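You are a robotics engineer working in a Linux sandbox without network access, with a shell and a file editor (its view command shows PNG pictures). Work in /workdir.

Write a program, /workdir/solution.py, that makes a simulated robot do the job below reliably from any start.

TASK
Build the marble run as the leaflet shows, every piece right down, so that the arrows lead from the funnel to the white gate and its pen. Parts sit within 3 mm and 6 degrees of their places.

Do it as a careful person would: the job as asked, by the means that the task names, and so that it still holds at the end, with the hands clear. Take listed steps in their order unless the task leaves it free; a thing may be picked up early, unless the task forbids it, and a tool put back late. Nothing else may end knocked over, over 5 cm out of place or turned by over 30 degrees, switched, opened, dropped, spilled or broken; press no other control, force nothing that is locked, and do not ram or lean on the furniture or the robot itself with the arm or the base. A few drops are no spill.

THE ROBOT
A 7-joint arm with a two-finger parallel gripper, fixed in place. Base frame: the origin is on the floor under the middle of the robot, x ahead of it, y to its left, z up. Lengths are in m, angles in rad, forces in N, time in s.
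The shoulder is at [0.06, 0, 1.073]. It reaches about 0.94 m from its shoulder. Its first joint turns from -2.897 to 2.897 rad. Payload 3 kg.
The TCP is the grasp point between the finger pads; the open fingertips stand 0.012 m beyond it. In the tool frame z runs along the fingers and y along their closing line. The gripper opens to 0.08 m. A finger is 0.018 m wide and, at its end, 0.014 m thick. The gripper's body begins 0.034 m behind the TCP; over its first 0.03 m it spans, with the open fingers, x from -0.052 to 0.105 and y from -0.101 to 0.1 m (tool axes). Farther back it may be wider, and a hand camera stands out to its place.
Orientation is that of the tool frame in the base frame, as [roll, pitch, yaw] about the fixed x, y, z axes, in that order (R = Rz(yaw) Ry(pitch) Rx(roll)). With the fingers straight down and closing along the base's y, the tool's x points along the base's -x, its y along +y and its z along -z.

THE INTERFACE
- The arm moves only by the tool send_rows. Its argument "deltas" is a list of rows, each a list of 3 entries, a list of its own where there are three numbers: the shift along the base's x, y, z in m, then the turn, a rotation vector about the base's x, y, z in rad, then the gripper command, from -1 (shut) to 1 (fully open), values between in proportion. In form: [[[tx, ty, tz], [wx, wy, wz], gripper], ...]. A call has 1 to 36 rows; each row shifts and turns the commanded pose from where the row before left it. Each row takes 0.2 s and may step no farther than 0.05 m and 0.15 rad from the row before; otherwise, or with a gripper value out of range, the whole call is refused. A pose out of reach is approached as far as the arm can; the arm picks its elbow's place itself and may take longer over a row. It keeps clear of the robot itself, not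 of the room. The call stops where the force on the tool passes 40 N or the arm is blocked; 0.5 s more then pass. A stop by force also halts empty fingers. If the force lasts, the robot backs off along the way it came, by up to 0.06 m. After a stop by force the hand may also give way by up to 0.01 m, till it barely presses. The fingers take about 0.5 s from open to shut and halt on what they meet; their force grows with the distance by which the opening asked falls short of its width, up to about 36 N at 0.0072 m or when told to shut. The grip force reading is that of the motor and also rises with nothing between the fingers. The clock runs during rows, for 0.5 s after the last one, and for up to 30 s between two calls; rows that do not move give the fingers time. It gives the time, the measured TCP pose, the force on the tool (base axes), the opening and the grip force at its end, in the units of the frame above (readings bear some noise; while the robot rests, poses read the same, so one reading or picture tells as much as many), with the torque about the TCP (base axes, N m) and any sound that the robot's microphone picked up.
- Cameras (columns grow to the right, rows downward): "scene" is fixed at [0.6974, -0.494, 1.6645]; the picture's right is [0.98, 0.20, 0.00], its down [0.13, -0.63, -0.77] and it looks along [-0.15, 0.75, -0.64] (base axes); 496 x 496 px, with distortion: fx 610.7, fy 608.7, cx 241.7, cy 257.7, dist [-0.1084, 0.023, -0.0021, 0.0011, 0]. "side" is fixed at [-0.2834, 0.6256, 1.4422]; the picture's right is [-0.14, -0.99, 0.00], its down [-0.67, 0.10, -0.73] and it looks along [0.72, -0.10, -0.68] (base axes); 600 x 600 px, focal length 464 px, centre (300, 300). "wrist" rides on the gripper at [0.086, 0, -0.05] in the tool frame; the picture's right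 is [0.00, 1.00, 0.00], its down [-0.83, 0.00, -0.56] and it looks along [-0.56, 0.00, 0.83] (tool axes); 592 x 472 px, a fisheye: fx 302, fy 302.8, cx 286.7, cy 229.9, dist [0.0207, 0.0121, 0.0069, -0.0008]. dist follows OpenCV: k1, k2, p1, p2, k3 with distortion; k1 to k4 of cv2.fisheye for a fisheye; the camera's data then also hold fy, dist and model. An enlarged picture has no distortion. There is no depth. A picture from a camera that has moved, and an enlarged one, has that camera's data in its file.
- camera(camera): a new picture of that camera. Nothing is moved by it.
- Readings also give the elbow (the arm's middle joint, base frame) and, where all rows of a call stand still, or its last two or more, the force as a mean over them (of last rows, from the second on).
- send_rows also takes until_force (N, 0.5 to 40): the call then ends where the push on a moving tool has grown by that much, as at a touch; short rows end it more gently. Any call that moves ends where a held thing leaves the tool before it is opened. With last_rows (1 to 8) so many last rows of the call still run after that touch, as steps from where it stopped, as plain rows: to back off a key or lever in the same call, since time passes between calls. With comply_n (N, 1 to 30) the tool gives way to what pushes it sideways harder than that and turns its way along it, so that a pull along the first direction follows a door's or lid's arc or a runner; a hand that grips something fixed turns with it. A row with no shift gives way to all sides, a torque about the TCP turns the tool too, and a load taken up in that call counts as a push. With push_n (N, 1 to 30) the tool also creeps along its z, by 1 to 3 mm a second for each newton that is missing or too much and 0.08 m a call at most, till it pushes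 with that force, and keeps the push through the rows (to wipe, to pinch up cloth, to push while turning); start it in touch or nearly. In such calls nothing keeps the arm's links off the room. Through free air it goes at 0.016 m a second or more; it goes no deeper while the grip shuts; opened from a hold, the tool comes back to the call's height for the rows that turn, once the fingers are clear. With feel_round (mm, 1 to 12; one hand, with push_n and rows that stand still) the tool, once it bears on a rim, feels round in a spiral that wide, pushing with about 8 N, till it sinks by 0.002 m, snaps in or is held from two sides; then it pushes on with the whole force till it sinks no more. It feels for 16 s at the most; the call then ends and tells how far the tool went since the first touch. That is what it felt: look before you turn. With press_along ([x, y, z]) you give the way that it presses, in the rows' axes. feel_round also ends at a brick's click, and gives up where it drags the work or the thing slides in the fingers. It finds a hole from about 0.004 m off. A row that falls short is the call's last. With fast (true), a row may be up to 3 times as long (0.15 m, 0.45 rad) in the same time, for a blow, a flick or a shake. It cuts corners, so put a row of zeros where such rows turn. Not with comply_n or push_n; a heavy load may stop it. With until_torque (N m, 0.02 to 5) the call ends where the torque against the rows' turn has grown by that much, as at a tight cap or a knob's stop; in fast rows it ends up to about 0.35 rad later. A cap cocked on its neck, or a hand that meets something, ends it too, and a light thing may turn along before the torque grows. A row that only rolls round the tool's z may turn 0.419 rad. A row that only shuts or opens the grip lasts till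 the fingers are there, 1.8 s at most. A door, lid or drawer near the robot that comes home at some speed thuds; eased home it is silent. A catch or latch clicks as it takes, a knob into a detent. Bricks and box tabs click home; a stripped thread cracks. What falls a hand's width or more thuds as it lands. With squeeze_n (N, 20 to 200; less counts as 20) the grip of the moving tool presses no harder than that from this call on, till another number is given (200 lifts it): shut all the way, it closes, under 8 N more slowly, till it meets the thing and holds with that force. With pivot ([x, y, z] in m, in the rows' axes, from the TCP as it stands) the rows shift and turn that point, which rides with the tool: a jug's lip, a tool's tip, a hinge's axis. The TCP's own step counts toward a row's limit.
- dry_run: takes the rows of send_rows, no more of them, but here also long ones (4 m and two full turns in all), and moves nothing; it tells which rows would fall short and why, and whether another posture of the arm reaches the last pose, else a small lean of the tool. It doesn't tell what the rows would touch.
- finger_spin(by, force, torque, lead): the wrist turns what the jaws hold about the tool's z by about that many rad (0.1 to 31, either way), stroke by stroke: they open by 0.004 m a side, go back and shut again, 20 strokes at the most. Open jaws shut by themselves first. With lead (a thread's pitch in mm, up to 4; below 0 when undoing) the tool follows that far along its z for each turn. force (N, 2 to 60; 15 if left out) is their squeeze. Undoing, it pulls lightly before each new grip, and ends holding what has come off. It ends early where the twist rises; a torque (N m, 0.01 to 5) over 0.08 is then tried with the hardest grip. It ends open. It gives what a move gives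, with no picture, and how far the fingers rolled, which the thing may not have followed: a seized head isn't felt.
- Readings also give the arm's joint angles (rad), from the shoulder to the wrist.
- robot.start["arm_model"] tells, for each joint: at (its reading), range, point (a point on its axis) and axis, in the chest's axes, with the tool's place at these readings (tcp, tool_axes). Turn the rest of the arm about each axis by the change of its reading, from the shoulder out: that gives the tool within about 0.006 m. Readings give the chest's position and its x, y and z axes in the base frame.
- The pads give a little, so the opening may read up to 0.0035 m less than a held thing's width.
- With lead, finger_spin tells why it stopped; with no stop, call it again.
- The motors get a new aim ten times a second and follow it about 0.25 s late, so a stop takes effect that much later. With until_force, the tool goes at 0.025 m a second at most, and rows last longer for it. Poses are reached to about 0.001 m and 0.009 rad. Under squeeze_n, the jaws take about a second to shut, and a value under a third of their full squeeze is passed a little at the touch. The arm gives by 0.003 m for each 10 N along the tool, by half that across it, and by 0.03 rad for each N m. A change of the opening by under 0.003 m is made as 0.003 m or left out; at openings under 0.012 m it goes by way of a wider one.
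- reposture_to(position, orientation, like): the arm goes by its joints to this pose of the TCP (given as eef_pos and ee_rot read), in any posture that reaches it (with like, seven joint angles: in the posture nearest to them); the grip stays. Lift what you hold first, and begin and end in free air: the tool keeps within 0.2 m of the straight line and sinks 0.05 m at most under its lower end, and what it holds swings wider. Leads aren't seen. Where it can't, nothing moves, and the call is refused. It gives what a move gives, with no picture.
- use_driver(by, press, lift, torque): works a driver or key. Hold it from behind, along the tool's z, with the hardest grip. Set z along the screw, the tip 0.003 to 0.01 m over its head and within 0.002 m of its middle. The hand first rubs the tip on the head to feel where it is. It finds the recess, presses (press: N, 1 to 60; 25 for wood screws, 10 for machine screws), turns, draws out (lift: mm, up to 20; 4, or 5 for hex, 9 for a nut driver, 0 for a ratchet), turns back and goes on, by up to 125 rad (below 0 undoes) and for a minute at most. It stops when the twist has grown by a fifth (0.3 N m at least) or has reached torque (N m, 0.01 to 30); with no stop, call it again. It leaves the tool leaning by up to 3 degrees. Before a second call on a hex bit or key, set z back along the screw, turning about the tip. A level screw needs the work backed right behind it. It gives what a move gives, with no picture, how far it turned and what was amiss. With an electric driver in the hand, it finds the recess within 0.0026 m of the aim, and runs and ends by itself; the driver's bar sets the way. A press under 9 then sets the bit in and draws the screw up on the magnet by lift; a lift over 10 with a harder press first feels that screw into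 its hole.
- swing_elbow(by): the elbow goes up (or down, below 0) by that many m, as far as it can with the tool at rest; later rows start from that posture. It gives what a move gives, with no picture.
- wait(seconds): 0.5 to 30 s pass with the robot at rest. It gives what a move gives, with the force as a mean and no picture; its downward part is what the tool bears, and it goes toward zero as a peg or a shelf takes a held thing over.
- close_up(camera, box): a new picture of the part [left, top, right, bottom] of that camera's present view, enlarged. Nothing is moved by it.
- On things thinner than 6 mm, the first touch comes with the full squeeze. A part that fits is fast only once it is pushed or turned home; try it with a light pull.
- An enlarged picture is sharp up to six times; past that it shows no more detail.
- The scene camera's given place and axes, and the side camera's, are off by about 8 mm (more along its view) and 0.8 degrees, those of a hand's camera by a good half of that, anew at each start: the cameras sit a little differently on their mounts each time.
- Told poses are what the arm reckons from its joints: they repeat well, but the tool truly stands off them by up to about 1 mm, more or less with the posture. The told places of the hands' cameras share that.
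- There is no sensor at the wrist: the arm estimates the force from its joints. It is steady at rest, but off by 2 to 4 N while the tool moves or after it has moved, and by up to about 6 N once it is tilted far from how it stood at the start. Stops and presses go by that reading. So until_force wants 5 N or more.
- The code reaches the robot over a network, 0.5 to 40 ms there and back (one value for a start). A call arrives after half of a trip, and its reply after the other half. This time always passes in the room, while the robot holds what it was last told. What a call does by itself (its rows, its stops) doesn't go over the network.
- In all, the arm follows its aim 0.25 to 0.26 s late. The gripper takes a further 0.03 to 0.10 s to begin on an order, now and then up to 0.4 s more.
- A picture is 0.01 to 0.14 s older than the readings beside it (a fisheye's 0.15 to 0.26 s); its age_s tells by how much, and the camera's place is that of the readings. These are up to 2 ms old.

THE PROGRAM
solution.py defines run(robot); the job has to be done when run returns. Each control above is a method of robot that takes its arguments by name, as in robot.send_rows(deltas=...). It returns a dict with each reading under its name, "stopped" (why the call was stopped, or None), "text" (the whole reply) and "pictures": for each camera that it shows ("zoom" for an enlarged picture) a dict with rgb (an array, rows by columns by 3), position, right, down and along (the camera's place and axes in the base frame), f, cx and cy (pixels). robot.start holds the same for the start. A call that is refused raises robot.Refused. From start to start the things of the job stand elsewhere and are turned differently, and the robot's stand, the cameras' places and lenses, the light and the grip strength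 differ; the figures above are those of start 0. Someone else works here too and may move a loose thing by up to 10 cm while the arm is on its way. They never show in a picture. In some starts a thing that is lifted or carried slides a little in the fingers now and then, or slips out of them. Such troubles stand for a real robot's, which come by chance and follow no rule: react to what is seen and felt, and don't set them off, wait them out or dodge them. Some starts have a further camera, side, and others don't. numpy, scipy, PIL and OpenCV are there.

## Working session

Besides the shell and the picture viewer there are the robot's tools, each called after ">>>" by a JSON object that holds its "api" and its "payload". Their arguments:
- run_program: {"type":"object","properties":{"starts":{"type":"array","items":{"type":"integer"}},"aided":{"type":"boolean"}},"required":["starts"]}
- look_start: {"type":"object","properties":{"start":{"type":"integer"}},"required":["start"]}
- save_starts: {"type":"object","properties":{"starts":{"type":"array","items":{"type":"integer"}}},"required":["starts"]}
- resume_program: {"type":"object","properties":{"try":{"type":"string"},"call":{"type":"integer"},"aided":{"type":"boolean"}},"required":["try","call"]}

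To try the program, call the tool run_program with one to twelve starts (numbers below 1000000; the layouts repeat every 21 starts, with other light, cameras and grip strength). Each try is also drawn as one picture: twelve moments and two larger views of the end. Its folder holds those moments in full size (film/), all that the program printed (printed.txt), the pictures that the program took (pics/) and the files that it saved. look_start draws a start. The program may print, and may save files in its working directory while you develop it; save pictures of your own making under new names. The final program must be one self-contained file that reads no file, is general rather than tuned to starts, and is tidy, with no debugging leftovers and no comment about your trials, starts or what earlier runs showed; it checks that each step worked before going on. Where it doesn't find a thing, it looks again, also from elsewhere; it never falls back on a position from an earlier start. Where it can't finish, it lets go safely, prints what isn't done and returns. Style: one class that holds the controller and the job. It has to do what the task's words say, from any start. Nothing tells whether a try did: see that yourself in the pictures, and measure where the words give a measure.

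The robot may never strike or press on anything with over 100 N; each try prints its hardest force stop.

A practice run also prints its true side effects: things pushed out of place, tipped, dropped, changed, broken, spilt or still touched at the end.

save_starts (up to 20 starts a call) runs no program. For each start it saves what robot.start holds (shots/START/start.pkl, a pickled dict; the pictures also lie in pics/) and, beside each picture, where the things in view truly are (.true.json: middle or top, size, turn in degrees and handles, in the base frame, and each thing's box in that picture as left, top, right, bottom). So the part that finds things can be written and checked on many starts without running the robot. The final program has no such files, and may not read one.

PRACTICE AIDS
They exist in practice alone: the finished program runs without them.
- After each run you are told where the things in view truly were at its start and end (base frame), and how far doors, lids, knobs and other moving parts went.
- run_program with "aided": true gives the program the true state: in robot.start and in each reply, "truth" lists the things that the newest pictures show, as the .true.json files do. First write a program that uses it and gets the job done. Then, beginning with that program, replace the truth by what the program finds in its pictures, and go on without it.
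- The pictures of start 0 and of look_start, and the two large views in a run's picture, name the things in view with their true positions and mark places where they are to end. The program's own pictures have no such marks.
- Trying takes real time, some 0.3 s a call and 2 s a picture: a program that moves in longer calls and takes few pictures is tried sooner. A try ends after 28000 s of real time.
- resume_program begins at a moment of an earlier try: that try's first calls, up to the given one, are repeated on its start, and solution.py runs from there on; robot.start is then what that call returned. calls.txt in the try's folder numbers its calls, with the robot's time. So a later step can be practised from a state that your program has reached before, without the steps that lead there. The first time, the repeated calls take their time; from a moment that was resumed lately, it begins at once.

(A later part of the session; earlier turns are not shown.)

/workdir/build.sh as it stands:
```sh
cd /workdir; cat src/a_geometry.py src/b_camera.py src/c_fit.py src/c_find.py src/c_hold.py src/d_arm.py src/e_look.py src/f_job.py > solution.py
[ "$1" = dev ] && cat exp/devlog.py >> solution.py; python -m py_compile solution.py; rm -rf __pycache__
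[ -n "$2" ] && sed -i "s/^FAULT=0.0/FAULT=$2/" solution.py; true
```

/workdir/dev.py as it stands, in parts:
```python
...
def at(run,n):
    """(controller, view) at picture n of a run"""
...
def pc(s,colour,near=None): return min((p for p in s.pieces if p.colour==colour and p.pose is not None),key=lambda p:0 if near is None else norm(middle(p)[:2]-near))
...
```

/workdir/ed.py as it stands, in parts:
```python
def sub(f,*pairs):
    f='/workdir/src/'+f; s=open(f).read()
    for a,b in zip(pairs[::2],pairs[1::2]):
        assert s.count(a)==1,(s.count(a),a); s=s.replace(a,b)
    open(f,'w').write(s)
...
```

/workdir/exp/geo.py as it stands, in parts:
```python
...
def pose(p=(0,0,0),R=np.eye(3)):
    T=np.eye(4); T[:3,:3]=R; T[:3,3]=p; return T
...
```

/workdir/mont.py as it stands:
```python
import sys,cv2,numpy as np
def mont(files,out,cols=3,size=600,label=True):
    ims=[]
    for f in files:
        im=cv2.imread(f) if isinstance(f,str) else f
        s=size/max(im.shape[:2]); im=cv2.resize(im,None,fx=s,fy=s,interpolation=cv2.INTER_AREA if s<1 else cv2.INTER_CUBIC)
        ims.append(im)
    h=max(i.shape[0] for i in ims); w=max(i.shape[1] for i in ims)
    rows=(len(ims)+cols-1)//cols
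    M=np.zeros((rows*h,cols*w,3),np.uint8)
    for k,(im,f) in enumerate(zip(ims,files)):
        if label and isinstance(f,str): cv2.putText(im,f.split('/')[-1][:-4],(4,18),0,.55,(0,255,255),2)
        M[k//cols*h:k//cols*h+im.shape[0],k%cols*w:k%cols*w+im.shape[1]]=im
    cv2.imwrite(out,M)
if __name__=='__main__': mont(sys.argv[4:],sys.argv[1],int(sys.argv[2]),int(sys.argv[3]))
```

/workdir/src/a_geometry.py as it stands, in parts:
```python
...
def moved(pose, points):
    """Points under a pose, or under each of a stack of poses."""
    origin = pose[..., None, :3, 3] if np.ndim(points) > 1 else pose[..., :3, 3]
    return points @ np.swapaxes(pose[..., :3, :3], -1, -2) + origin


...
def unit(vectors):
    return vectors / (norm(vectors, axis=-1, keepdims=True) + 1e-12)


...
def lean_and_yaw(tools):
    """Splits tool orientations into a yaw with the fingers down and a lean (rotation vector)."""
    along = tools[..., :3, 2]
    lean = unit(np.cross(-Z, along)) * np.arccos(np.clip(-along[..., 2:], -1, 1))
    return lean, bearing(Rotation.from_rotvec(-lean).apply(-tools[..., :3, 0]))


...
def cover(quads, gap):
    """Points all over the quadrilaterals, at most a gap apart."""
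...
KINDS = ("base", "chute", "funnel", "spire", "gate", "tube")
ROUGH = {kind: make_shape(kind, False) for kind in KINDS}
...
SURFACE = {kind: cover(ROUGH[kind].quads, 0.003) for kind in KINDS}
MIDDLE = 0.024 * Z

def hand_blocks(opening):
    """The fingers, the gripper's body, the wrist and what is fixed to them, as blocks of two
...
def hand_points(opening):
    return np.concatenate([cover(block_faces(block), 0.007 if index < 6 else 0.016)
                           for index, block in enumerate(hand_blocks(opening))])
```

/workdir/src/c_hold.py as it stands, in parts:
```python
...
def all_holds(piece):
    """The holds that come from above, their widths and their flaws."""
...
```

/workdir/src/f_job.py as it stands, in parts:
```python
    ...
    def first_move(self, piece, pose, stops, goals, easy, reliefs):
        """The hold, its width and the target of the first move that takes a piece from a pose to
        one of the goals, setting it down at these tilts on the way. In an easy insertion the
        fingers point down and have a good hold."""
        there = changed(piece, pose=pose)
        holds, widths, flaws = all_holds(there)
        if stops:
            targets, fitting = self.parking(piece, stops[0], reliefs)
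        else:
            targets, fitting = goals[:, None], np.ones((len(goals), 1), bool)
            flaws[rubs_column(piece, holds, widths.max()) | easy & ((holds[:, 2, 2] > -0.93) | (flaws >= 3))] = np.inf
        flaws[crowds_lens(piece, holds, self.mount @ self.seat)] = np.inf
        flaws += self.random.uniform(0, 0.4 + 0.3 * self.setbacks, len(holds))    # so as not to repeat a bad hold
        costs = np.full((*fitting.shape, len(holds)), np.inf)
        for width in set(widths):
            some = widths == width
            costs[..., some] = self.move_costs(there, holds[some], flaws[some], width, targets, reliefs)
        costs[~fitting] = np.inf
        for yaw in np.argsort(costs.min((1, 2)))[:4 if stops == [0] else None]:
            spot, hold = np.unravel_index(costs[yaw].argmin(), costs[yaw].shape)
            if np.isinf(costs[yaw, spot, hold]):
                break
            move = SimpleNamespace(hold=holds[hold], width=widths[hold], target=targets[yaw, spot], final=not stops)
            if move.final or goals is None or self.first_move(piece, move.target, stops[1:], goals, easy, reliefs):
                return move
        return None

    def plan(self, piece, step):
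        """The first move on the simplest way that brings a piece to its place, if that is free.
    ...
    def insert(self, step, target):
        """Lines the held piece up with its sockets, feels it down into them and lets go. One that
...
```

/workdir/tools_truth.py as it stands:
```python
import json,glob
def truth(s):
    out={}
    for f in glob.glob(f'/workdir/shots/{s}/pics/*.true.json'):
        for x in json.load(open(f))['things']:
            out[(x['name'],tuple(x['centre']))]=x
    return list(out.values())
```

```bash
cd /workdir && grep -n "PLAN 4" runs/031_start309/log.txt; cat > /tmp/t1.py <<'EOF'
from dev import *
s,v=at('031_start309',78)
p=pc(s,'red')
for sb in (0,0,1,2,3):
    s.setbacks=sb; t=time.time(); m=s.plan(p,4)
    print(sb,m.hold[:3,3]*1e3,m.width,np.degrees([norm(lean_and_yaw(x@m.hold)[0]) for x in (p.pose,m.target)]),m.final,time.time()-t)
EOF
./py /tmp/t1.py
```

```text
125:[566] PLAN 4 red chute (691.5 20.8 763.6) tilt 90 park(584.3 28.7 752.7) hold (58.2 -4.9 42.0) leans (44.8 45.0) clock 478.9
154:[645] PLAN 4 red chute (691.0 21.2 763.4) tilt 90 park(584.3 28.7 752.7) hold (58.2 -4.9 42.0) leans (45.0 45.0) clock 564.4
182:[724] PLAN 4 red chute (689.9 21.4 763.2) tilt 90 park(584.3 28.7 752.7) hold (58.2 -4.9 42.0) leans (45.0 45.0) clock 653.6
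210:[808] PLAN 4 red chute (689.6 22.4 763.5) tilt 90 park(584.3 28.7 752.7) hold (58.2 -4.9 42.0) leans (44.8 45.0) clock 743.0
235:[900] PLAN 4 red chute (689.1 22.7 763.5) tilt 90 park(584.3 28.7 752.7) hold (58.2 -2.1 48.7) leans (44.8 45.0) clock 827.5
250:[963] PLAN 4 red chute (583.4 29.6 778.4) tilt 0 final hold (0.5 0.0 17.8) leans (10.0 10.0) clock 881.3
0 [58.218 -2.298 48.503] 0.033872366893790244 [40.135 50.   ] False 1.8345584869384766
0 [58.218 -1.928 48.873] 0.033872366893790244 [50.135 40.   ] False 1.681886911392212
1 [58.218 -1.928 48.873] 0.033872366893790244 [50.135 40.   ] False 1.7655041217803955
2 [58.218 -2.121 48.696] 0.033872366893790244 [45.135 45.   ] False 1.8144066333770752
3 [58.218 -4.95  41.998] 0.033872366893790244 [45.135 45.   ] False 1.71258544921875
```

```bash
cd /workdir && cat > /tmp/t1.py <<'EOF'
from dev import *
print({k:len(v) for k,v in SURFACE.items()}, len(hand_points(.04)))
s,v=at('031_start309',78)
p=pc(s,'red')
holds,widths,flaws=all_holds(p)
i=np.argmin(norm(holds[:,:3,3]-np.array([58.218,-4.95,41.998])/1e3,axis=1)); h=holds[i:i+1]; w=widths[i]
for st in (5,3,2,1):
    points=moved(inv(h),p.scale*SURFACE['chute'][::st]); up=unit((p.pose@h)[:,None,2,:3]*(1,0,1))
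    for rise in (0,.006,.012,.018,.024):
        n=0
        for block in hand_blocks(w+.007)[:6]:
            low,high=block.min((0,1))-.003,block.max((0,1))+.003
            q=points-rise*up; n+=((q>low)&(q<high)).all(2).sum()
        print(n,end=' ')
    print()
EOF
./py /tmp/t1.py
```

```text
{'base': 39603, 'chute': 4461, 'funnel': 2240, 'spire': 1282, 'gate': 1706, 'tube': 1472} 972
0 0 0 0 0 
0 6 6 0 0 
0 12 12 0 0 
0 18 18 0 0 
```

```bash
cd /workdir && grep -n "\[::[0-9]" src/*.py; cat > /tmp/t1.py <<'EOF'
from dev import *
for g in (.006,.007,.008,.009): print(g,{k:len(cover(ROUGH[k].quads,g)) for k in KINDS})
EOF
./py /tmp/t1.py
```

```text
src/c_hold.py:74:    points, fits = moved(inv(holds), piece.scale * SURFACE[piece.kind][::5]), np.ones(len(holds), bool)
src/d_arm.py:210:        left = left[self.headroom(tight, moved(tools[left], hand[::23])) > 0]
src/f_job.py:27:        under = reliefs[1][self.cells(moved(poses, piece.scale * SURFACE[piece.kind][::5]))]
0.006 {'base': 11240, 'chute': 1409, 'funnel': 624, 'spire': 450, 'gate': 531, 'tube': 464}
0.007 {'base': 7288, 'chute': 952, 'funnel': 544, 'spire': 242, 'gate': 358, 'tube': 320}
0.008 {'base': 5796, 'chute': 863, 'funnel': 512, 'spire': 226, 'gate': 330, 'tube': 272}
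0.009 {'base': 4754, 'chute': 792, 'funnel': 480, 'spire': 226, 'gate': 330, 'tube': 272}
```

```bash
cd /workdir && cat > /tmp/e1.py <<'EOF'
import sys; sys.path.insert(0,'/workdir')
from ed import *
sub('a_geometry.py','''MIDDLE = 0.024''','''SPARSE = {kind: cover(ROUGH[kind].quads, 0.008) for kind in KINDS}
MIDDLE = 0.024''')
sub('c_hold.py','SURFACE[piece.kind][::5]','SPARSE[piece.kind]')
sub('f_job.py','SURFACE[piece.kind][::5]','SPARSE[piece.kind]',
'''        flaws += self.random.uniform(0, 0.4 + 0.3 * self.setbacks, len(holds))    # so as not to repeat a bad hold
''','''        flaws *= self.random.uniform(0.4 ** self.setbacks, 1, len(holds))    # so as not to repeat a bad hold
        flaws += self.random.uniform(0, 0.4 + 0.3 * self.setbacks, len(holds))
''')
EOF
python /tmp/e1.py; cat > /tmp/t1.py <<'EOF'
from dev import *
s,v=at('031_start309',78)
p=pc(s,'red')
for sb in (0,0,1,2,3,3,3):
    s.setbacks=sb; t=time.time(); m=s.plan(p,4)
    print(sb,m.hold[:3,3]*1e3,m.width,np.degrees([norm(lean_and_yaw(x@m.hold)[0]) for x in (p.pose,m.target)]),m.final,time.time()-t)
EOF
./py /tmp/t1.py; ls /tmp/base.pkl /tmp/pieces.pkl; (time ./py exp/p2.py 0 1 2 3 4 5 6 7) 2>&1 | tail -12
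```

```text
0 [58.218 -2.298 48.503] 0.033872366893790244 [40.135 50.   ] False 2.3960888385772705
0 [58.218 -2.298 48.503] 0.033872366893790244 [40.135 50.   ] False 1.5472254753112793
1 [58.218 -5.362 51.074] 0.033872366893790244 [40.135 50.   ] False 1.6912095546722412
2 [58.218 -2.598 48.075] 0.033872366893790244 [30.135 60.   ] False 1.788618803024292
3 [58.218 -4.95  51.524] 0.033872366893790244 [45.135 45.   ] False 1.6670234203338623
3 [-58.218  -5.734  52.707] 0.033872366893790244 [35.135 55.   ] False 1.5826735496520996
3 [58.218 -2.298 48.503] 0.033872366893790244 [40.135 50.   ] False 1.6514739990234375
/tmp/base.pkl
/tmp/pieces.pkl
    Pool(2).map(one,[int(a) for a in sys.argv[1:]] or sorted(W),1)
    ~~~~~~~~~~~^^^^^^^^^^^^^^^^^^^^^^^^^^^^^^^^^^^^^^^^^^^^^^^^^^^
    return self._map_async(func, iterable, mapstar, chunksize).get()
           ~~~~~~~~~~~~~~~~~~~~~~~~~~~~~~~~~~~~~~~~~~~~~~~~~~~~~~~^^
    raise self._value
KeyError: 6

real	4m59.323s
user	8m7.281s
sys	0m11.171s
```

```bash
cd /workdir && sh build.sh dev && awk 'length>120' src/*.py | wc -l; (timeout 500 ./py exp/p2.py 0 1) 2>&1 | tail -12
```

```text
0
1 1.05 gate90>0>F5 gate180>90>90>0>F5 chute90>90>0>F5 chute-90>0>F0 chute180>90>90>0>F5 tube90>90>0>F5 tube180>90>90>0>F5 spire90>90>0>F5 spire117>117>F60 funnel62>F20 funnel180>90>0>F0
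0 0.94 gate90>0>F5 gate180>90>0>F0 chute90>0>F10 chute-90>90>0>F10 chute180>180>180>90>90>0>F10 tube90>0>F15 tube180>180>90>90>0>F15 spire90>NONE spire117>117>F60 funnel62>F20 funnel180>90>0>F0
```

```bash
cd /workdir && (nohup ./py exp/p2.py 2 3 4 5 7 8 > /tmp/p2_new.txt 2>&1 &) ; echo started
```

```text
started
```

>>> {"api": "run_program", "payload": {"starts": [311,313,314,315,316,317,318,319,320,324,328,331]}}

```text
start 311: the program ran to its end; ended at 1325 s after 925 calls; force stops 0; side effects: none; picture: runs/032_start311/film.png
truly, at the start (base frame, m): marble run base middle [0.518, -0.079, 0.757], turned -90.0 degrees; blue marble tube middle [0.403, 0.084, 0.769], turned -134.0 degrees; blue marble tube middle [0.518, 0.145, 0.769], turned -3.0 degrees; white marble gate middle [0.38, -0.228, 0.769], turned -50.0 degrees; blue marble tube middle [0.337, -0.109, 0.757], turned 3.0 degrees; red marble chute middle [0.63, -0.233, 0.769], turned 99.0 degrees; green marble chute middle [0.633, 0.191, 0.769], turned -90.0 degrees; yellow marble tube middle [0.533, -0.516, 0.763], turned 87.0 degrees; orange marble chute middle [0.568, 0.167, 0.769], turned -90.0 degrees; yellow marble tube middle [0.429, -0.507, 0.757], turned -174.0 degrees; purple marble chute middle [0.648, -0.39, 0.767], turned 45.0 degrees; teal marble spire middle [0.489, 0.291, 0.771], turned -160.0 degrees; yellow marble tube middle [0.498, -0.289, 0.769], turned -90.0 degrees; pink marble funnel middle [0.496, -0.379, 0.768], turned -90.0 degrees; blue work board middle [0.525, -0.079, 0.744], turned -90.0 degrees
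truly, at the end (base frame, m): marble run base middle [0.518, -0.08, 0.757], turned -90.0 degrees; blue marble tube middle [0.545, -0.08, 0.78], turned -150.0 degrees; blue marble tube middle [0.546, 0.03, 0.78], turned -52.0 degrees; white marble gate middle [0.546, -0.189, 0.78], turned -90.0 degrees; blue marble tube middle [0.546, 0.03, 0.816], turned 172.0 degrees; red marble chute middle [0.546, -0.135, 0.816], turned -90.0 degrees; green marble chute middle [0.546, -0.025, 0.852], turned -90.0 degrees; yellow marble tube middle [0.546, -0.189, 0.888], turned 10.0 degrees; orange marble chute middle [0.546, -0.024, 0.888], turned 90.0 degrees; yellow marble tube middle [0.546, -0.19, 0.959], turned 38.0 degrees; purple marble chute middle [0.546, -0.134, 0.924], turned 90.0 degrees; teal marble spire middle [0.546, 0.031, 0.926], turned 113.0 degrees; yellow marble tube middle [0.546, -0.189, 0.852], turned -132.0 degrees; pink marble funnel middle [0.547, -0.19, 0.994], turned -180.0 degrees; blue work board middle [0.525, -0.079, 0.744], turned -90.0 degrees
Setback: the green chute isn't where it was.
The marble run is built.

start 313: the program ran to its end; ended at 1115 s after 819 calls; force stops 0; side effects: none; picture: runs/032_start313/film.png
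truly, at the start (base frame, m): marble run base middle [0.595, 0.162, 0.75], turned -92.0 degrees; blue marble tube middle [0.46, 0.219, 0.764], turned 34.0 degrees; blue marble tube middle [0.574, 0.473, 0.764], turned 156.0 degrees; white marble gate middle [0.423, -0.031, 0.758], turned 71.0 degrees; blue marble tube middle [0.494, 0.508, 0.764], turned 131.0 degrees; red marble chute middle [0.729, -0.032, 0.761], turned 56.0 degrees; green marble chute middle [0.74, 0.371, 0.764], turned -98.0 degrees; yellow marble tube middle [0.479, -0.085, 0.764], turned -171.0 degrees; orange marble chute middle [0.605, 0.405, 0.764], turned -173.0 degrees; yellow marble tube middle [0.671, -0.284, 0.758], turned -19.0 degrees; purple marble chute middle [0.636, -0.096, 0.764], turned -92.0 degrees; teal marble spire middle [0.476, 0.376, 0.766], turned 105.0 degrees; yellow marble tube middle [0.694, 0.1, 0.764], turned -68.0 degrees; pink marble funnel middle [0.562, -0.122, 0.763], turned -92.0 degrees; blue work board middle [0.602, 0.162, 0.737], turned -92.0 degrees
truly, at the end (base frame, m): marble run base middle [0.595, 0.162, 0.75], turned -92.0 degrees; blue marble tube middle [0.629, 0.28, 0.775], turned -47.0 degrees; blue marble tube middle [0.625, 0.162, 0.775], turned 53.0 degrees; white marble gate middle [0.62, 0.043, 0.775], turned -92.0 degrees; blue marble tube middle [0.629, 0.28, 0.814], turned 32.0 degrees; red marble chute middle [0.623, 0.103, 0.814], turned -92.0 degrees; green marble chute middle [0.628, 0.221, 0.853], turned -92.0 degrees; yellow marble tube middle [0.621, 0.044, 0.892], turned 92.0 degrees; orange marble chute middle [0.628, 0.222, 0.892], turned 88.0 degrees; yellow marble tube middle [0.621, 0.044, 0.969], turned -92.0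 degrees; purple marble chute middle [0.624, 0.103, 0.931], turned 88.0 degrees; teal marble spire middle [0.63, 0.281, 0.933], turned 10.0 degrees; yellow marble tube middle [0.621, 0.044, 0.853], turned -169.0 degrees; pink marble funnel middle [0.621, 0.043, 1.007], turned 179.0 degrees; blue work board middle [0.602, 0.162, 0.737], turned -92.0 degrees
Setback: the yellow tube isn't where it was.
The marble run is built.

start 314: the program ran to its end; ended at 1344 s after 980 calls; force stops 0; side effects: none; picture: runs/032_start314/film.png
truly, at the start (base frame, m): marble run base middle [0.329, -0.465, 0.756], turned -133.0 degrees; blue marble tube middle [0.257, -0.27, 0.755], turned 52.0 degrees; blue marble tube middle [0.442, -0.647, 0.755], turned -46.0 degrees; white marble gate middle [0.185, -0.456, 0.768], turned 18.0 degrees; blue marble tube middle [0.4, -0.241, 0.768], turned 172.0 degrees; red marble chute middle [0.287, -0.779, 0.766], turned -5.0 degrees; green marble chute middle [0.591, -0.356, 0.768], turned -133.0 degrees; yellow marble tube middle [0.127, -0.568, 0.768], turned 115.0 degrees; orange marble chute middle [0.598, -0.222, 0.766], turned 5.0 degrees; yellow marble tube middle [0.022, -0.591, 0.768], turned 46.0 degrees; purple marble chute middle [0.188, -0.688, 0.768], turned -133.0 degrees; teal marble spire middle [0.239, -0.404, 0.77], turned -6.0 degrees; yellow marble tube middle [0.305, -0.633, 0.768], turned 48.0 degrees; pink marble funnel middle [0.115, -0.659, 0.767], turned -133.0 degrees; blue work board middle [0.334, -0.47, 0.743], turned -133.0 degrees; marble run leaflet middle [0.738, -0.485, 0.873], turned -125.0 degrees
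truly, at the end (base frame, m): marble run base middle [0.329, -0.466, 0.756], turned -133.0 degrees; blue marble tube middle [0.423, -0.406, 0.814], turned -6.0 degrees; blue marble tube middle [0.349, -0.484, 0.778], turned 17.0 degrees; white marble gate middle [0.275, -0.563, 0.778], turned -133.0 degrees; blue marble tube middle [0.423, -0.406, 0.778], turned 158.0 degrees; red marble chute middle [0.312, -0.523, 0.814], turned -134.0 degrees; green marble chute middle [0.386, -0.445, 0.849], turned -133.0 degrees; yellow marble tube middle [0.275, -0.563, 0.884], turned 75.0 degrees; orange marble chute middle [0.386, -0.446, 0.884], turned 47.0 degrees; yellow marble tube middle [0.275, -0.563, 0.954], turned -40.0 degrees; purple marble chute middle [0.312, -0.524, 0.919], turned 47.0 degrees; teal marble spire middle [0.422, -0.407, 0.921], turned -122.0 degrees; yellow marble tube middle [0.275, -0.562, 0.849], turned -64.0 degrees; pink marble funnel middle [0.275, -0.563, 0.988], turned 40.0 degrees; blue work board middle [0.334, -0.47, 0.743], turned -133.0 degrees
Setback: the blue tube isn't where it was.
The marble run is built.

start 315: the program ran to its end; ended at 1171 s after 842 calls; force stops 0; side effects: none; picture: runs/032_start315/film.png
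truly, at the start (base frame, m): marble run base middle [0.437, 0.512, 0.755], turned -96.0 degrees; blue marble tube middle [0.106, 0.622, 0.755], turned 132.0 degrees; blue marble tube middle [0.281, 0.649, 0.767], turned -115.0 degrees; white marble gate middle [0.564, 0.329, 0.767], turned 92.0 degrees; blue marble tube middle [0.137, 0.772, 0.762], turned -143.0 degrees; red marble chute middle [0.775, 0.474, 0.765], turned 107.0 degrees; green marble chute middle [0.361, 0.795, 0.767], turned -44.0 degrees; yellow marble tube middle [0.616, 0.16, 0.762], turned -63.0 degrees; orange marble chute middle [0.316, 0.749, 0.767], turned -44.0 degrees; yellow marble tube middle [0.606, 0.25, 0.767], turned 69.0 degrees; purple marble chute middle [0.794, 0.312, 0.765], turned -37.0 degrees; teal marble spire middle [0.221, 0.592, 0.769], turned -33.0 degrees; yellow marble tube middle [0.638, 0.399, 0.767], turned -37.0 degrees; pink marble funnel middle [0.662, 0.31, 0.766], turned -44.0 degrees; blue work board middle [0.474, 0.536, 0.743], turned -44.0 degrees
truly, at the end (base frame, m): marble run base middle [0.439, 0.512, 0.755], turned -96.0 degrees; blue marble tube middle [0.475, 0.613, 0.811], turned -10.0 degrees; blue marble tube middle [0.475, 0.613, 0.777], turned -92.0 degrees; white marble gate middle [0.454, 0.407, 0.777], turned -97.0 degrees; blue marble tube middle [0.464, 0.51, 0.777], turned 137.0 degrees; red marble chute middle [0.46, 0.459, 0.811], turned -95.0 degrees; green marble chute middle [0.47, 0.562, 0.845], turned -96.0 degrees; yellow marble tube middle [0.456, 0.408, 0.946], turned -155.0 degrees; orange marble chute middle [0.47, 0.562, 0.879], turned 84.0 degrees; yellow marble tube middle [0.456, 0.408, 0.879], turned -46.0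 degrees; purple marble chute middle [0.46, 0.459, 0.913], turned 85.0 degrees; teal marble spire middle [0.475, 0.613, 0.915], turned -127.0 degrees; yellow marble tube middle [0.455, 0.408, 0.845], turned -103.0 degrees; pink marble funnel middle [0.455, 0.408, 0.979], turned -141.0 degrees; blue work board middle [0.474, 0.536, 0.743], turned -44.0 degrees
The marble run is built.

start 316: the program ran to its end; ended at 1018 s after 745 calls; force stops 0; side effects: none; picture: runs/032_start316/film.png
truly, at the start (base frame, m): marble run base middle [0.448, 0.392, 0.765], turned -44.0 degrees; blue marble tube middle [0.236, 0.704, 0.778], turned -137.0 degrees; blue marble tube middle [0.26, 0.561, 0.778], turned 88.0 degrees; white marble gate middle [0.457, 0.191, 0.778], turned -104.0 degrees; blue marble tube middle [0.144, 0.574, 0.778], turned 47.0 degrees; red marble chute middle [0.676, 0.402, 0.776], turned 111.0 degrees; green marble chute middle [0.387, 0.652, 0.778], turned 135.0 degrees; yellow marble tube middle [0.531, 0.149, 0.778], turned 66.0 degrees; orange marble chute middle [0.577, 0.505, 0.776], turned -130.0 degrees; yellow marble tube middle [0.428, 0.264, 0.778], turned -158.0 degrees; purple marble chute middle [0.778, 0.17, 0.776], turned -47.0 degrees; teal marble spire middle [0.359, 0.328, 0.781], turned -16.0 degrees; yellow marble tube middle [0.595, 0.253, 0.778], turned -67.0 degrees; pink marble funnel middle [0.656, 0.18, 0.777], turned 178.0 degrees; blue work board middle [0.453, 0.397, 0.752], turned -44.0 degrees
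truly, at the end (base frame, m): marble run base middle [0.447, 0.391, 0.765], turned -44.0 degrees; blue marble tube middle [0.385, 0.493, 0.828], turned -179.0 degrees; blue marble tube middle [0.385, 0.492, 0.79], turned 47.0 degrees; white marble gate middle [0.551, 0.33, 0.79], turned -42.0 degrees; blue marble tube middle [0.468, 0.411, 0.79], turned 26.0 degrees; red marble chute middle [0.509, 0.371, 0.828], turned -44.0 degrees; green marble chute middle [0.426, 0.452, 0.866], turned -44.0 degrees; yellow marble tube middle [0.55, 0.33, 0.979], turned -6.0 degrees; orange marble chute middle [0.426, 0.452, 0.903], turned 136.0 degrees; yellow marble tube middle [0.55, 0.33, 0.903], turned 145.0 degrees; purple marble chute middle [0.509, 0.37, 0.941], turned 135.0 degrees; teal marble spire middle [0.385, 0.493, 0.943], turned 85.0 degrees; yellow marble tube middle [0.55, 0.33, 0.866], turned -102.0 degrees; pink marble funnel middle [0.551, 0.329, 1.016], turned 135.0 degrees; blue work board middle [0.453, 0.397, 0.752], turned -44.0 degrees
The marble run is built.

start 317: the program ran to its end; ended at 1205 s after 872 calls; force stops 0; side effects: none; picture: runs/032_start317/film.png
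truly, at the start (base frame, m): marble run base middle [0.54, -0.116, 0.764], turned -90.0 degrees; blue marble tube middle [0.408, 0.25, 0.776], turned -134.0 degrees; blue marble tube middle [0.508, 0.181, 0.776], turned -54.0 degrees; white marble gate middle [0.432, -0.354, 0.776], turned 136.0 degrees; blue marble tube middle [0.419, 0.186, 0.776], turned 127.0 degrees; red marble chute middle [0.638, -0.176, 0.776], turned -92.0 degrees; green marble chute middle [0.654, 0.151, 0.776], turned -90.0 degrees; yellow marble tube middle [0.408, -0.553, 0.77], turned -73.0 degrees; orange marble chute middle [0.587, 0.151, 0.776], turned -90.0 degrees; yellow marble tube middle [0.549, -0.576, 0.77], turned 80.0 degrees; purple marble chute middle [0.658, -0.375, 0.776], turned -133.0 degrees; teal marble spire middle [0.436, -0.152, 0.778], turned 163.0 degrees; yellow marble tube middle [0.589, -0.546, 0.763], turned -4.0 degrees; pink marble funnel middle [0.512, -0.406, 0.775], turned 158.0 degrees; blue work board middle [0.547, -0.116, 0.751], turned -90.0 degrees
truly, at the end (base frame, m): marble run base middle [0.54, -0.116, 0.764], turned -90.0 degrees; blue marble tube middle [0.566, -0.011, 0.821], turned 126.0 degrees; blue marble tube middle [0.566, -0.01, 0.786], turned -71.0 degrees; white marble gate middle [0.567, -0.221, 0.786], turned -89.0 degrees; blue marble tube middle [0.566, -0.116, 0.786], turned 30.0 degrees; red marble chute middle [0.567, -0.169, 0.821], turned -90.0 degrees; green marble chute middle [0.567, -0.063, 0.855], turned -90.0 degrees; yellow marble tube middle [0.567, -0.222, 0.855], turned -67.0 degrees; orange marble chute middle [0.567, -0.063, 0.89], turned 90.0 degrees; yellow marble tube middle [0.567, -0.222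, 0.889], turned 1.0 degrees; purple marble chute middle [0.567, -0.169, 0.924], turned 90.0 degrees; teal marble spire middle [0.567, -0.01, 0.926], turned 70.0 degrees; yellow marble tube middle [0.567, -0.221, 0.958], turned -85.0 degrees; pink marble funnel middle [0.567, -0.221, 0.992], turned 70.0 degrees; blue work board middle [0.547, -0.116, 0.751], turned -90.0 degrees
Setback: the yellow tube isn't where it was.
The marble run is built.

start 318: the program ran to its end; ended at 1067 s after 768 calls; force stops 0; side effects: none; picture: runs/032_start318/film.png
truly, at the start (base frame, m): marble run base middle [0.492, 0.433, 0.749], turned -43.0 degrees; blue marble tube middle [0.311, 0.819, 0.756], turned -86.0 degrees; blue marble tube middle [0.316, 0.586, 0.762], turned -71.0 degrees; white marble gate middle [0.502, 0.257, 0.762], turned -13.0 degrees; blue marble tube middle [0.319, 0.43, 0.762], turned 69.0 degrees; red marble chute middle [0.809, 0.388, 0.759], turned -21.0 degrees; green marble chute middle [0.354, 0.691, 0.762], turned -40.0 degrees; yellow marble tube middle [0.725, 0.067, 0.756], turned -118.0 degrees; orange marble chute middle [0.215, 0.655, 0.759], turned 170.0 degrees; yellow marble tube middle [0.685, 0.111, 0.762], turned -110.0 degrees; purple marble chute middle [0.713, 0.295, 0.762], turned -43.0 degrees; teal marble spire middle [0.37, 0.334, 0.758], turned -61.0 degrees; yellow marble tube middle [0.671, 0.418, 0.762], turned 90.0 degrees; pink marble funnel middle [0.683, 0.222, 0.761], turned -43.0 degrees
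truly, at the end (base frame, m): marble run base middle [0.492, 0.433, 0.749], turned -43.0 degrees; blue marble tube middle [0.43, 0.53, 0.809], turned -17.0 degrees; blue marble tube middle [0.43, 0.53, 0.773], turned -115.0 degrees; white marble gate middle [0.592, 0.377, 0.773], turned -43.0 degrees; blue marble tube middle [0.511, 0.454, 0.773], turned 32.0 degrees; red marble chute middle [0.551, 0.415, 0.809], turned -43.0 degrees; green marble chute middle [0.47, 0.492, 0.846], turned -43.0 degrees; yellow marble tube middle [0.592, 0.378, 0.955], turned -166.0 degrees; orange marble chute middle [0.47, 0.492, 0.882], turned 137.0 degrees; yellow marble tube middle [0.593, 0.378, 0.882], turned -151.0 degrees; purple marble chute middle [0.552, 0.416, 0.919], turned 137.0 degrees; teal marble spire middle [0.429, 0.53, 0.921], turned -100.0 degrees; yellow marble tube middle [0.592, 0.377, 0.846], turned 67.0 degrees; pink marble funnel middle [0.592, 0.378, 0.991], turned -41.0 degrees; blue work board middle [0.497, 0.438, 0.736], turned -43.0 degrees
The marble run is built.

start 319: the program ran to its end; ended at 1263 s after 907 calls; force stops 0; side effects: none; picture: runs/032_start319/film.png
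truly, at the start (base frame, m): marble run base middle [0.435, 0.35, 0.762], turned -48.0 degrees; blue marble tube middle [0.167, 0.371, 0.762], turned 129.0 degrees; blue marble tube middle [0.317, 0.586, 0.774], turned 82.0 degrees; white marble gate middle [0.432, 0.164, 0.774], turned -151.0 degrees; blue marble tube middle [0.199, 0.472, 0.774], turned 151.0 degrees; red marble chute middle [0.699, 0.243, 0.772], turned -138.0 degrees; green marble chute middle [0.361, 0.646, 0.774], turned 135.0 degrees; yellow marble tube middle [0.468, 0.068, 0.769], turned -94.0 degrees; orange marble chute middle [0.18, 0.573, 0.774], turned -148.0 degrees; yellow marble tube middle [0.776, 0.076, 0.769], turned -6.0 degrees; purple marble chute middle [0.554, 0.426, 0.774], turned 125.0 degrees; teal marble spire middle [0.284, 0.228, 0.759], turned -160.0 degrees; yellow marble tube middle [0.677, 0.077, 0.774], turned 69.0 degrees; pink marble funnel middle [0.585, 0.165, 0.773], turned -43.0 degrees; blue work board middle [0.44, 0.355, 0.749], turned -48.0 degrees
truly, at the end (base frame, m): marble run base middle [0.435, 0.351, 0.762], turned -48.0 degrees; blue marble tube middle [0.383, 0.451, 0.821], turned -164.0 degrees; blue marble tube middle [0.383, 0.451, 0.785], turned 46.0 degrees; white marble gate middle [0.529, 0.287, 0.785], turned -48.0 degrees; blue marble tube middle [0.456, 0.369, 0.785], turned 101.0 degrees; red marble chute middle [0.493, 0.328, 0.821], turned -48.0 degrees; green marble chute middle [0.42, 0.41, 0.857], turned -48.0 degrees; yellow marble tube middle [0.529, 0.287, 0.857], turned -144.0 degrees; orange marble chute middle [0.42, 0.41, 0.893], turned 132.0 degrees; yellow marble tube middle [0.53, 0.287, 0.965], turned -37.0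 degrees; purple marble chute middle [0.493, 0.328, 0.929], turned 132.0 degrees; teal marble spire middle [0.384, 0.452, 0.931], turned 71.0 degrees; yellow marble tube middle [0.529, 0.287, 0.893], turned 29.0 degrees; pink marble funnel middle [0.53, 0.287, 1.0], turned -93.0 degrees; blue work board middle [0.44, 0.355, 0.749], turned -48.0 degrees; marble run leaflet middle [0.512, 0.728, 0.879], turned -39.0 degrees
The marble run is built.

start 320: the program ran to its end; ended at 1241 s after 875 calls; force stops 0; side effects: none; picture: runs/032_start320/film.png
truly, at the start (base frame, m): marble run base middle [0.482, 0.397, 0.75], turned -45.0 degrees; blue marble tube middle [0.172, 0.644, 0.757], turned -70.0 degrees; blue marble tube middle [0.245, 0.575, 0.763], turned -91.0 degrees; white marble gate middle [0.495, 0.115, 0.75], turned 140.0 degrees; blue marble tube middle [0.318, 0.413, 0.763], turned -137.0 degrees; red marble chute middle [0.766, 0.386, 0.761], turned 17.0 degrees; green marble chute middle [0.429, 0.644, 0.763], turned -49.0 degrees; yellow marble tube middle [0.762, 0.022, 0.757], turned 91.0 degrees; orange marble chute middle [0.288, 0.507, 0.763], turned -136.0 degrees; yellow marble tube middle [0.429, 0.187, 0.75], turned -40.0 degrees; purple marble chute middle [0.756, 0.193, 0.761], turned 139.0 degrees; teal marble spire middle [0.162, 0.53, 0.765], turned 19.0 degrees; yellow marble tube middle [0.661, 0.412, 0.763], turned 5.0 degrees; pink marble funnel middle [0.671, 0.175, 0.762], turned -45.0 degrees; blue work board middle [0.487, 0.402, 0.737], turned -45.0 degrees
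truly, at the end (base frame, m): marble run base middle [0.482, 0.397, 0.75], turned -45.0 degrees; blue marble tube middle [0.422, 0.499, 0.812], turned -124.0 degrees; blue marble tube middle [0.502, 0.417, 0.775], turned -97.0 degrees; white marble gate middle [0.583, 0.336, 0.775], turned -45.0 degrees; blue marble tube middle [0.421, 0.499, 0.775], turned -158.0 degrees; red marble chute middle [0.543, 0.377, 0.812], turned -45.0 degrees; green marble chute middle [0.462, 0.458, 0.849], turned -45.0 degrees; yellow marble tube middle [0.583, 0.336, 0.887], turned 45.0 degrees; orange marble chute middle [0.462, 0.458, 0.887], turned 135.0 degrees; yellow marble tube middle [0.583, 0.336, 0.961], turned -80.0 degrees; purple marble chute middle [0.543, 0.377, 0.924], turned 134.0 degrees; teal marble spire middle [0.422, 0.499, 0.926], turned -169.0 degrees; yellow marble tube middle [0.583, 0.337, 0.849], turned -40.0 degrees; pink marble funnel middle [0.583, 0.336, 0.998], turned -88.0 degrees; blue work board middle [0.487, 0.402, 0.737], turned -45.0 degrees
The marble run is built.

start 324: the program ran to its end; ended at 1258 s after 887 calls; force stops 0; side effects: none; picture: runs/032_start324/film.png
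truly, at the start (base frame, m): marble run base middle [0.466, 0.333, 0.758], turned -52.0 degrees; blue marble tube middle [0.344, 0.3, 0.771], turned 78.0 degrees; blue marble tube middle [0.265, 0.627, 0.771], turned -175.0 degrees; white marble gate middle [0.482, 0.144, 0.771], turned 4.0 degrees; blue marble tube middle [0.198, 0.476, 0.771], turned -21.0 degrees; red marble chute middle [0.693, 0.295, 0.771], turned -49.0 degrees; green marble chute middle [0.399, 0.606, 0.771], turned -52.0 degrees; yellow marble tube middle [0.513, 0.052, 0.771], turned 36.0 degrees; orange marble chute middle [0.308, 0.549, 0.771], turned 29.0 degrees; yellow marble tube middle [0.578, -0.093, 0.758], turned 85.0 degrees; purple marble chute middle [0.782, 0.156, 0.769], turned -133.0 degrees; teal marble spire middle [0.295, 0.756, 0.755], turned -2.0 degrees; yellow marble tube middle [0.695, -0.019, 0.758], turned 33.0 degrees; pink marble funnel middle [0.623, 0.097, 0.77], turned -52.0 degrees; blue work board middle [0.471, 0.338, 0.745], turned -52.0 degrees; marble run leaflet middle [0.571, 0.708, 0.874], turned -51.0 degrees
truly, at the end (base frame, m): marble run base middle [0.466, 0.333, 0.758], turned -52.0 degrees; blue marble tube middle [0.416, 0.444, 0.783], turned 42.0 degrees; blue marble tube middle [0.417, 0.444, 0.821], turned -148.0 degrees; white marble gate middle [0.562, 0.26, 0.783], turned -52.0 degrees; blue marble tube middle [0.489, 0.352, 0.783], turned -71.0 degrees; red marble chute middle [0.526, 0.306, 0.821], turned -51.0 degrees; green marble chute middle [0.453, 0.398, 0.859], turned -52.0 degrees; yellow marble tube middle [0.562, 0.261, 0.859], turned 14.0 degrees; orange marble chute middle [0.453, 0.398, 0.898], turned 128.0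 degrees; yellow marble tube middle [0.563, 0.261, 0.974], turned -157.0 degrees; purple marble chute middle [0.526, 0.307, 0.936], turned 129.0 degrees; teal marble spire middle [0.417, 0.444, 0.938], turned -179.0 degrees; yellow marble tube middle [0.563, 0.261, 0.898], turned -78.0 degrees; pink marble funnel middle [0.563, 0.261, 1.011], turned -87.0 degrees; blue work board middle [0.471, 0.338, 0.745], turned -52.0 degrees; marble run leaflet middle [0.571, 0.708, 0.874], turned -51.0 degrees
The marble run is built.

start 328: the program ran to its end; ended at 1253 s after 900 calls; force stops 0; side effects: none; picture: runs/032_start328/film.png
truly, at the start (base frame, m): marble run base middle [0.435, 0.368, 0.764], turned -45.0 degrees; blue marble tube middle [0.108, 0.509, 0.777], turned 128.0 degrees; blue marble tube middle [0.242, 0.495, 0.777], turned 53.0 degrees; white marble gate middle [0.392, 0.144, 0.765], turned 136.0 degrees; blue marble tube middle [0.235, 0.389, 0.777], turned -26.0 degrees; red marble chute middle [0.628, 0.373, 0.777], turned -29.0 degrees; green marble chute middle [0.341, 0.632, 0.777], turned -45.0 degrees; yellow marble tube middle [0.47, 0.077, 0.765], turned -53.0 degrees; orange marble chute middle [0.293, 0.584, 0.777], turned -45.0 degrees; yellow marble tube middle [0.626, -0.018, 0.771], turned 84.0 degrees; purple marble chute middle [0.732, 0.259, 0.774], turned -156.0 degrees; teal marble spire middle [0.137, 0.668, 0.761], turned -130.0 degrees; yellow marble tube middle [0.601, 0.221, 0.777], turned -108.0 degrees; pink marble funnel middle [0.616, 0.15, 0.776], turned -45.0 degrees
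truly, at the end (base frame, m): marble run base middle [0.435, 0.366, 0.764], turned -46.0 degrees; blue marble tube middle [0.379, 0.463, 0.823], turned 39.0 degrees; blue marble tube middle [0.379, 0.463, 0.787], turned 24.0 degrees; white marble gate middle [0.53, 0.307, 0.787], turned -46.0 degrees; blue marble tube middle [0.455, 0.385, 0.787], turned -35.0 degrees; red marble chute middle [0.492, 0.346, 0.823], turned -46.0 degrees; green marble chute middle [0.417, 0.424, 0.858], turned -46.0 degrees; yellow marble tube middle [0.531, 0.307, 0.964], turned -7.0 degrees; orange marble chute middle [0.417, 0.423, 0.894], turned 134.0 degrees; yellow marble tube middle [0.531, 0.308, 0.893], turned 31.0 degrees; purple marble chute middle [0.492, 0.346, 0.929], turned 135.0 degrees; teal marble spire middle [0.379, 0.462, 0.931], turned -62.0 degrees; yellow marble tube middle [0.53, 0.308, 0.858], turned -166.0 degrees; pink marble funnel middle [0.531, 0.307, 0.999], turned -82.0 degrees; blue work board middle [0.44, 0.373, 0.752], turned -45.0 degrees
The marble run is built.

start 331: the program ran to its end; ended at 1212 s after 864 calls; force stops 0; side effects: none; picture: runs/032_start331/film.png
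truly, at the start (base frame, m): marble run base middle [0.335, 0.419, 0.758], turned -41.0 degrees; blue marble tube middle [0.135, 0.438, 0.771], turned 163.0 degrees; blue marble tube middle [0.484, 0.479, 0.771], turned 28.0 degrees; white marble gate middle [0.39, 0.239, 0.771], turned 48.0 degrees; blue marble tube middle [-0.023, 0.61, 0.766], turned -56.0 degrees; red marble chute middle [0.607, 0.398, 0.769], turned 159.0 degrees; green marble chute middle [0.228, 0.676, 0.771], turned -41.0 degrees; yellow marble tube middle [0.425, 0.119, 0.766], turned -146.0 degrees; orange marble chute middle [0.135, 0.609, 0.771], turned 56.0 degrees; yellow marble tube middle [0.548, 0.041, 0.758], turned -53.0 degrees; purple marble chute middle [0.557, 0.293, 0.771], turned -41.0 degrees; teal marble spire middle [0.087, 0.501, 0.773], turned 128.0 degrees; yellow marble tube middle [0.593, 0.108, 0.766], turned 81.0 degrees; pink marble funnel middle [0.502, 0.25, 0.77], turned 159.0 degrees; blue work board middle [0.34, 0.425, 0.744], turned -41.0 degrees
truly, at the end (base frame, m): marble run base middle [0.335, 0.419, 0.758], turned -42.0 degrees; blue marble tube middle [0.267, 0.519, 0.783], turned 155.0 degrees; blue marble tube middle [0.355, 0.441, 0.783], turned 16.0 degrees; white marble gate middle [0.443, 0.362, 0.783], turned -39.0 degrees; blue marble tube middle [0.267, 0.519, 0.822], turned -92.0 degrees; red marble chute middle [0.4, 0.402, 0.822], turned -42.0 degrees; green marble chute middle [0.311, 0.48, 0.86], turned -42.0 degrees; yellow marble tube middle [0.444, 0.363, 0.86], turned 169.0 degrees; orange marble chute middle [0.311, 0.48, 0.899], turned 138.0 degrees; yellow marble tube middle [0.444, 0.363, 0.976], turned 37.0 degrees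; purple marble chute middle [0.4, 0.402, 0.937], turned 139.0 degrees; teal marble spire middle [0.268, 0.519, 0.939], turned 26.0 degrees; yellow marble tube middle [0.444, 0.363, 0.899], turned 55.0 degrees; pink marble funnel middle [0.444, 0.363, 1.013], turned 113.0 degrees; blue work board middle [0.34, 0.425, 0.744], turned -41.0 degrees
Setback: the orange chute isn't where it was.
The marble run is built.
```

```bash
cd /workdir && ls runs/032_start311 | grep -v '^v[0-9]' ; ls runs/032_start311/film | head -20; cat /tmp/p2_new.txt; python lg.py 032 -b -q | head -120
```

```text
calls.txt
film
film.png
log.txt
pics
printed.txt
solution.py
state021.pkl
state105.pkl
state203.pkl
views.pkl
00_0s.png
01_38s.png
02_74s.png
03_160s.png
04_222s.png
05_311s.png
06_439s.png
07_610s.png
08_800s.png
09_988s.png
10_1154s.png
11_1325s.png
2 0.96 gate90>90>0>F15 gate180>90>90>0>F10 chute90>90>0>F15 chute-90>90>0>F0 chute180>180>90>0>F5 tube90>0>F10 tube180>90>90>0>F10 spire90>0>F10 spire117>117>F60 funnel62>0>F10 funnel180>90>0>F10
3 1.02 gate90>90>0>F5 gate180>90>0>F5 chute90>90>0>F0 chute-90>0>F5 chute180>180>90>0>F5 tube90>90>0>F5 tube180>180>90>0>F5 spire90>90>0>F0 spire117>117>F60 funnel62>0>F0 funnel180>90>0>F0
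5 1.04 gate90>90>0>F10 gate180>90>90>0>F10 chute90>0>F0 chute-90>0>F0 chute180>90>90>0>F0 tube90>90>0>F0 tube180>90>0>F0 spire90>0>F5 spire117>NONE funnel62>F20 funnel180>90>0>F0
4 1.0 gate90>0>F20 gate180>180>180>180>180>180>180 chute90>90>0>F5 chute-90>0>F5 chute180>90>90>0>F5 tube90>90>0>F5 tube180>90>90>0>F5 spire90>90>0>F0 spire117>117>F60 funnel62>0>F5 funnel180>90>0>F5
multiprocessing.pool.RemoteTraceback: 
"""
Traceback (most recent call last):
  File "/workdir/exp/p2.py", line 6, in one
    M,P,m.board,m.base=R[s]; m.pieces=W[s]; m.map_room(P); out=[]; rng=np.random.default_rng(s)
                       ~^^^
KeyError: 7
"""

The above exception was the direct cause of the following exception:

Traceback (most recent call last):
  File "/workdir/exp/p2.py", line 25, in <module>
    Pool(2).map(one,[int(a) for a in sys.argv[1:]] or sorted(W),1)
    ~~~~~~~~~~~^^^^^^^^^^^^^^^^^^^^^^^^^^^^^^^^^^^^^^^^^^^^^^^^^^^
KeyError: 7
== 032_start311
[373]   inspect yellow (0.48,) (430.4 -508.1 757.9) pic 21
5 green t0 fin (9.9 10.0)  <pick green 0.05 0.4 [93]>
[1096] SETBACK the green chute isnt where it was (106.1 269.1 77.0) pic 93 build>advance>pick
[1206]   inspect green () False pic 105
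[1206]   review 8 [green] pic 105
[2261] END 13 clock 1325.3
   min swings 18 find 0.08 refi 0.71 pick 0.05 poli 0.65 sock 0.0 track 0.54 show 0.04 worst [1.4, -1.2]
== 032_start313
5 green t0 fin (5.1 5.0)  L-0.2 w25.9 L3.7 seat[0.1, 0.3, 0.2] yaw0.0
11 yellow t0 fin (0.2 0.0)  <pick yellow -0.0 0.5 [147]>
[1532] SETBACK the yellow tube isnt where it was (84.8 -444.6 76.8) pic 147 build>advance>pick
[1631]   inspect yellow () False pic 163
[1631]   review 8 [yellow] pic 163
[1902] END 13 clock 1114.7
   min swings 7 find 0.07 refi 0.7 pick -0.0 poli 0.67 sock 0.0 track 0.53 show 0.0 worst [1.5, -1.0]
== 032_start314
1 blue t90 park (10.3 10.0)  <pick blue 0.03 0.2 [33]>
[414] SETBACK the blue tube isnt where it was (198.3 -55.3 67.7) pic 33 build>advance>pick
[495]   inspect blue () False pic 45
[499]   review 8 [blue] pic 45
2 white t0 fin (10.1 10.0)  L0.0 w31.5 L-0.1 seat[0.7, -0.2, -0.2] yaw-2.6 NOT seat[0.9, -0.4, -0.1] yaw-2.3
5 green t0 fin (5.0 5.0)  L-0.2 w23.4 L4.0 seat[-0.0, 0.4, 0.1] yaw0.4
10 purple t0 fin (0.0 0.0)  L-0.6 w23.4 <poli purple 0.51 0.1 [182]> L1.5 seat[0.6, -0.3, 0.2] yaw0.6
[2247] END 13 clock 1344.1
   min swings 18 find 0.03 refi 0.72 pick 0.03 poli 0.51 sock 0.64 track 0.53 show 0.02 worst [1.3, -2.3]
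== 032_start315
[2195] END 13 clock 1171.5
   min swings 14 find 0.69 refi 0.69 pick 0.69 poli 0.7 sock 0.0 track 0.52 worst [1.7, -0.9]
== 032_start316
10 purple t3 fin (2.9 0.0)  L-1.2 w25.3 L3.6 seat[0.3, -0.2, -0.3] yaw-0.3
[1815] END 13 clock 1018.3
   min find 0.72 refi 0.76 pick 0.71 swings 7 poli 0.71 sock 0.0 track 0.52 worst [2.0, 1.8]
== 032_start317
6 yellow t0 fin (4.9 5.0)  <pick yellow -0.02 0.1 [88]>
[953] SETBACK the yellow tube isnt where it was (3.2 -459.6 72.7) pic 88 build>advance>pick
[1046]   inspect yellow () False pic 100
[1046]   review 8 [yellow] pic 100
[2045] END 13 clock 1204.6
   min swings 14 find 0.04 refi 0.74 pick -0.02 poli 0.71 sock 0.0 track 0.57 show -0.01 worst [0.8, 0.2]
== 032_start318
2 white t0 fin (4.9 5.0)  L-0.0 w32.5 L0.5 seat[0.2, 0.4, -0.4] yaw-2.7 NOT seat[0.1, 0.4, -0.2] yaw-2.9
[1887] END 13 clock 1067.0
   min find 0.72 refi 0.73 pick 0.68 poli 0.73 sock 0.0 track 0.53 swings 4 worst [2.1, -2.9]
== 032_start319
0 blue t0 fin (4.8 5.0)  L-0.3 w32.4 L4.8 seat[0.3, -0.0, -0.5]
[2175] END 13 clock 1262.6
   min find 0.38 refi 0.62 pick 0.7 poli 0.66 sock 0.0 track 0.54 swings 9 worst [1.3, -0.4]
== 032_start320
[2138] END 13 clock 1241.5
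   min swings 15 find 0.73 refi 0.73 pick 0.72 poli 0.69 sock 0.0 track 0.53 worst [1.8, 0.3]
== 032_start324
[998]   unwind [-0.0, -0.3, -0.0, 2.1, 0.0, 1.4, -0.8] None [0.526, -0.011, 1.2048]
[2120] END 13 clock 1258.2
   min swings 9 find 0.69 refi 0.71 pick 0.7 poli 0.59 sock 0.0 track 0.55 worst [1.7, -1.7]
== 032_start328
[2106] END 13 clock 1253.1
   min swings 3 find 0.66 refi 0.66 pick 0.74 poli 0.65 sock 0.0 track 0.55 worst [2.2, -0.6]
== 032_start331
7 orange t0 fin (5.0 5.0)  <pick orange -0.01 0.2 [99]>
[997] SETBACK the orange chute isnt where it was (-0.9 279.7 72.9) pic 99 build>advance>pick
[1112]   inspect orange () False pic 111
[1114]   review 8 [orange] pic 111
[2096] END 13 clock 1212.2
   min find 0.01 refi 0.71 pick -0.01 poli 0.68 sock 0.0 track 0.51 swings 8 show 0.02 worst [1.4, 2.1]
```

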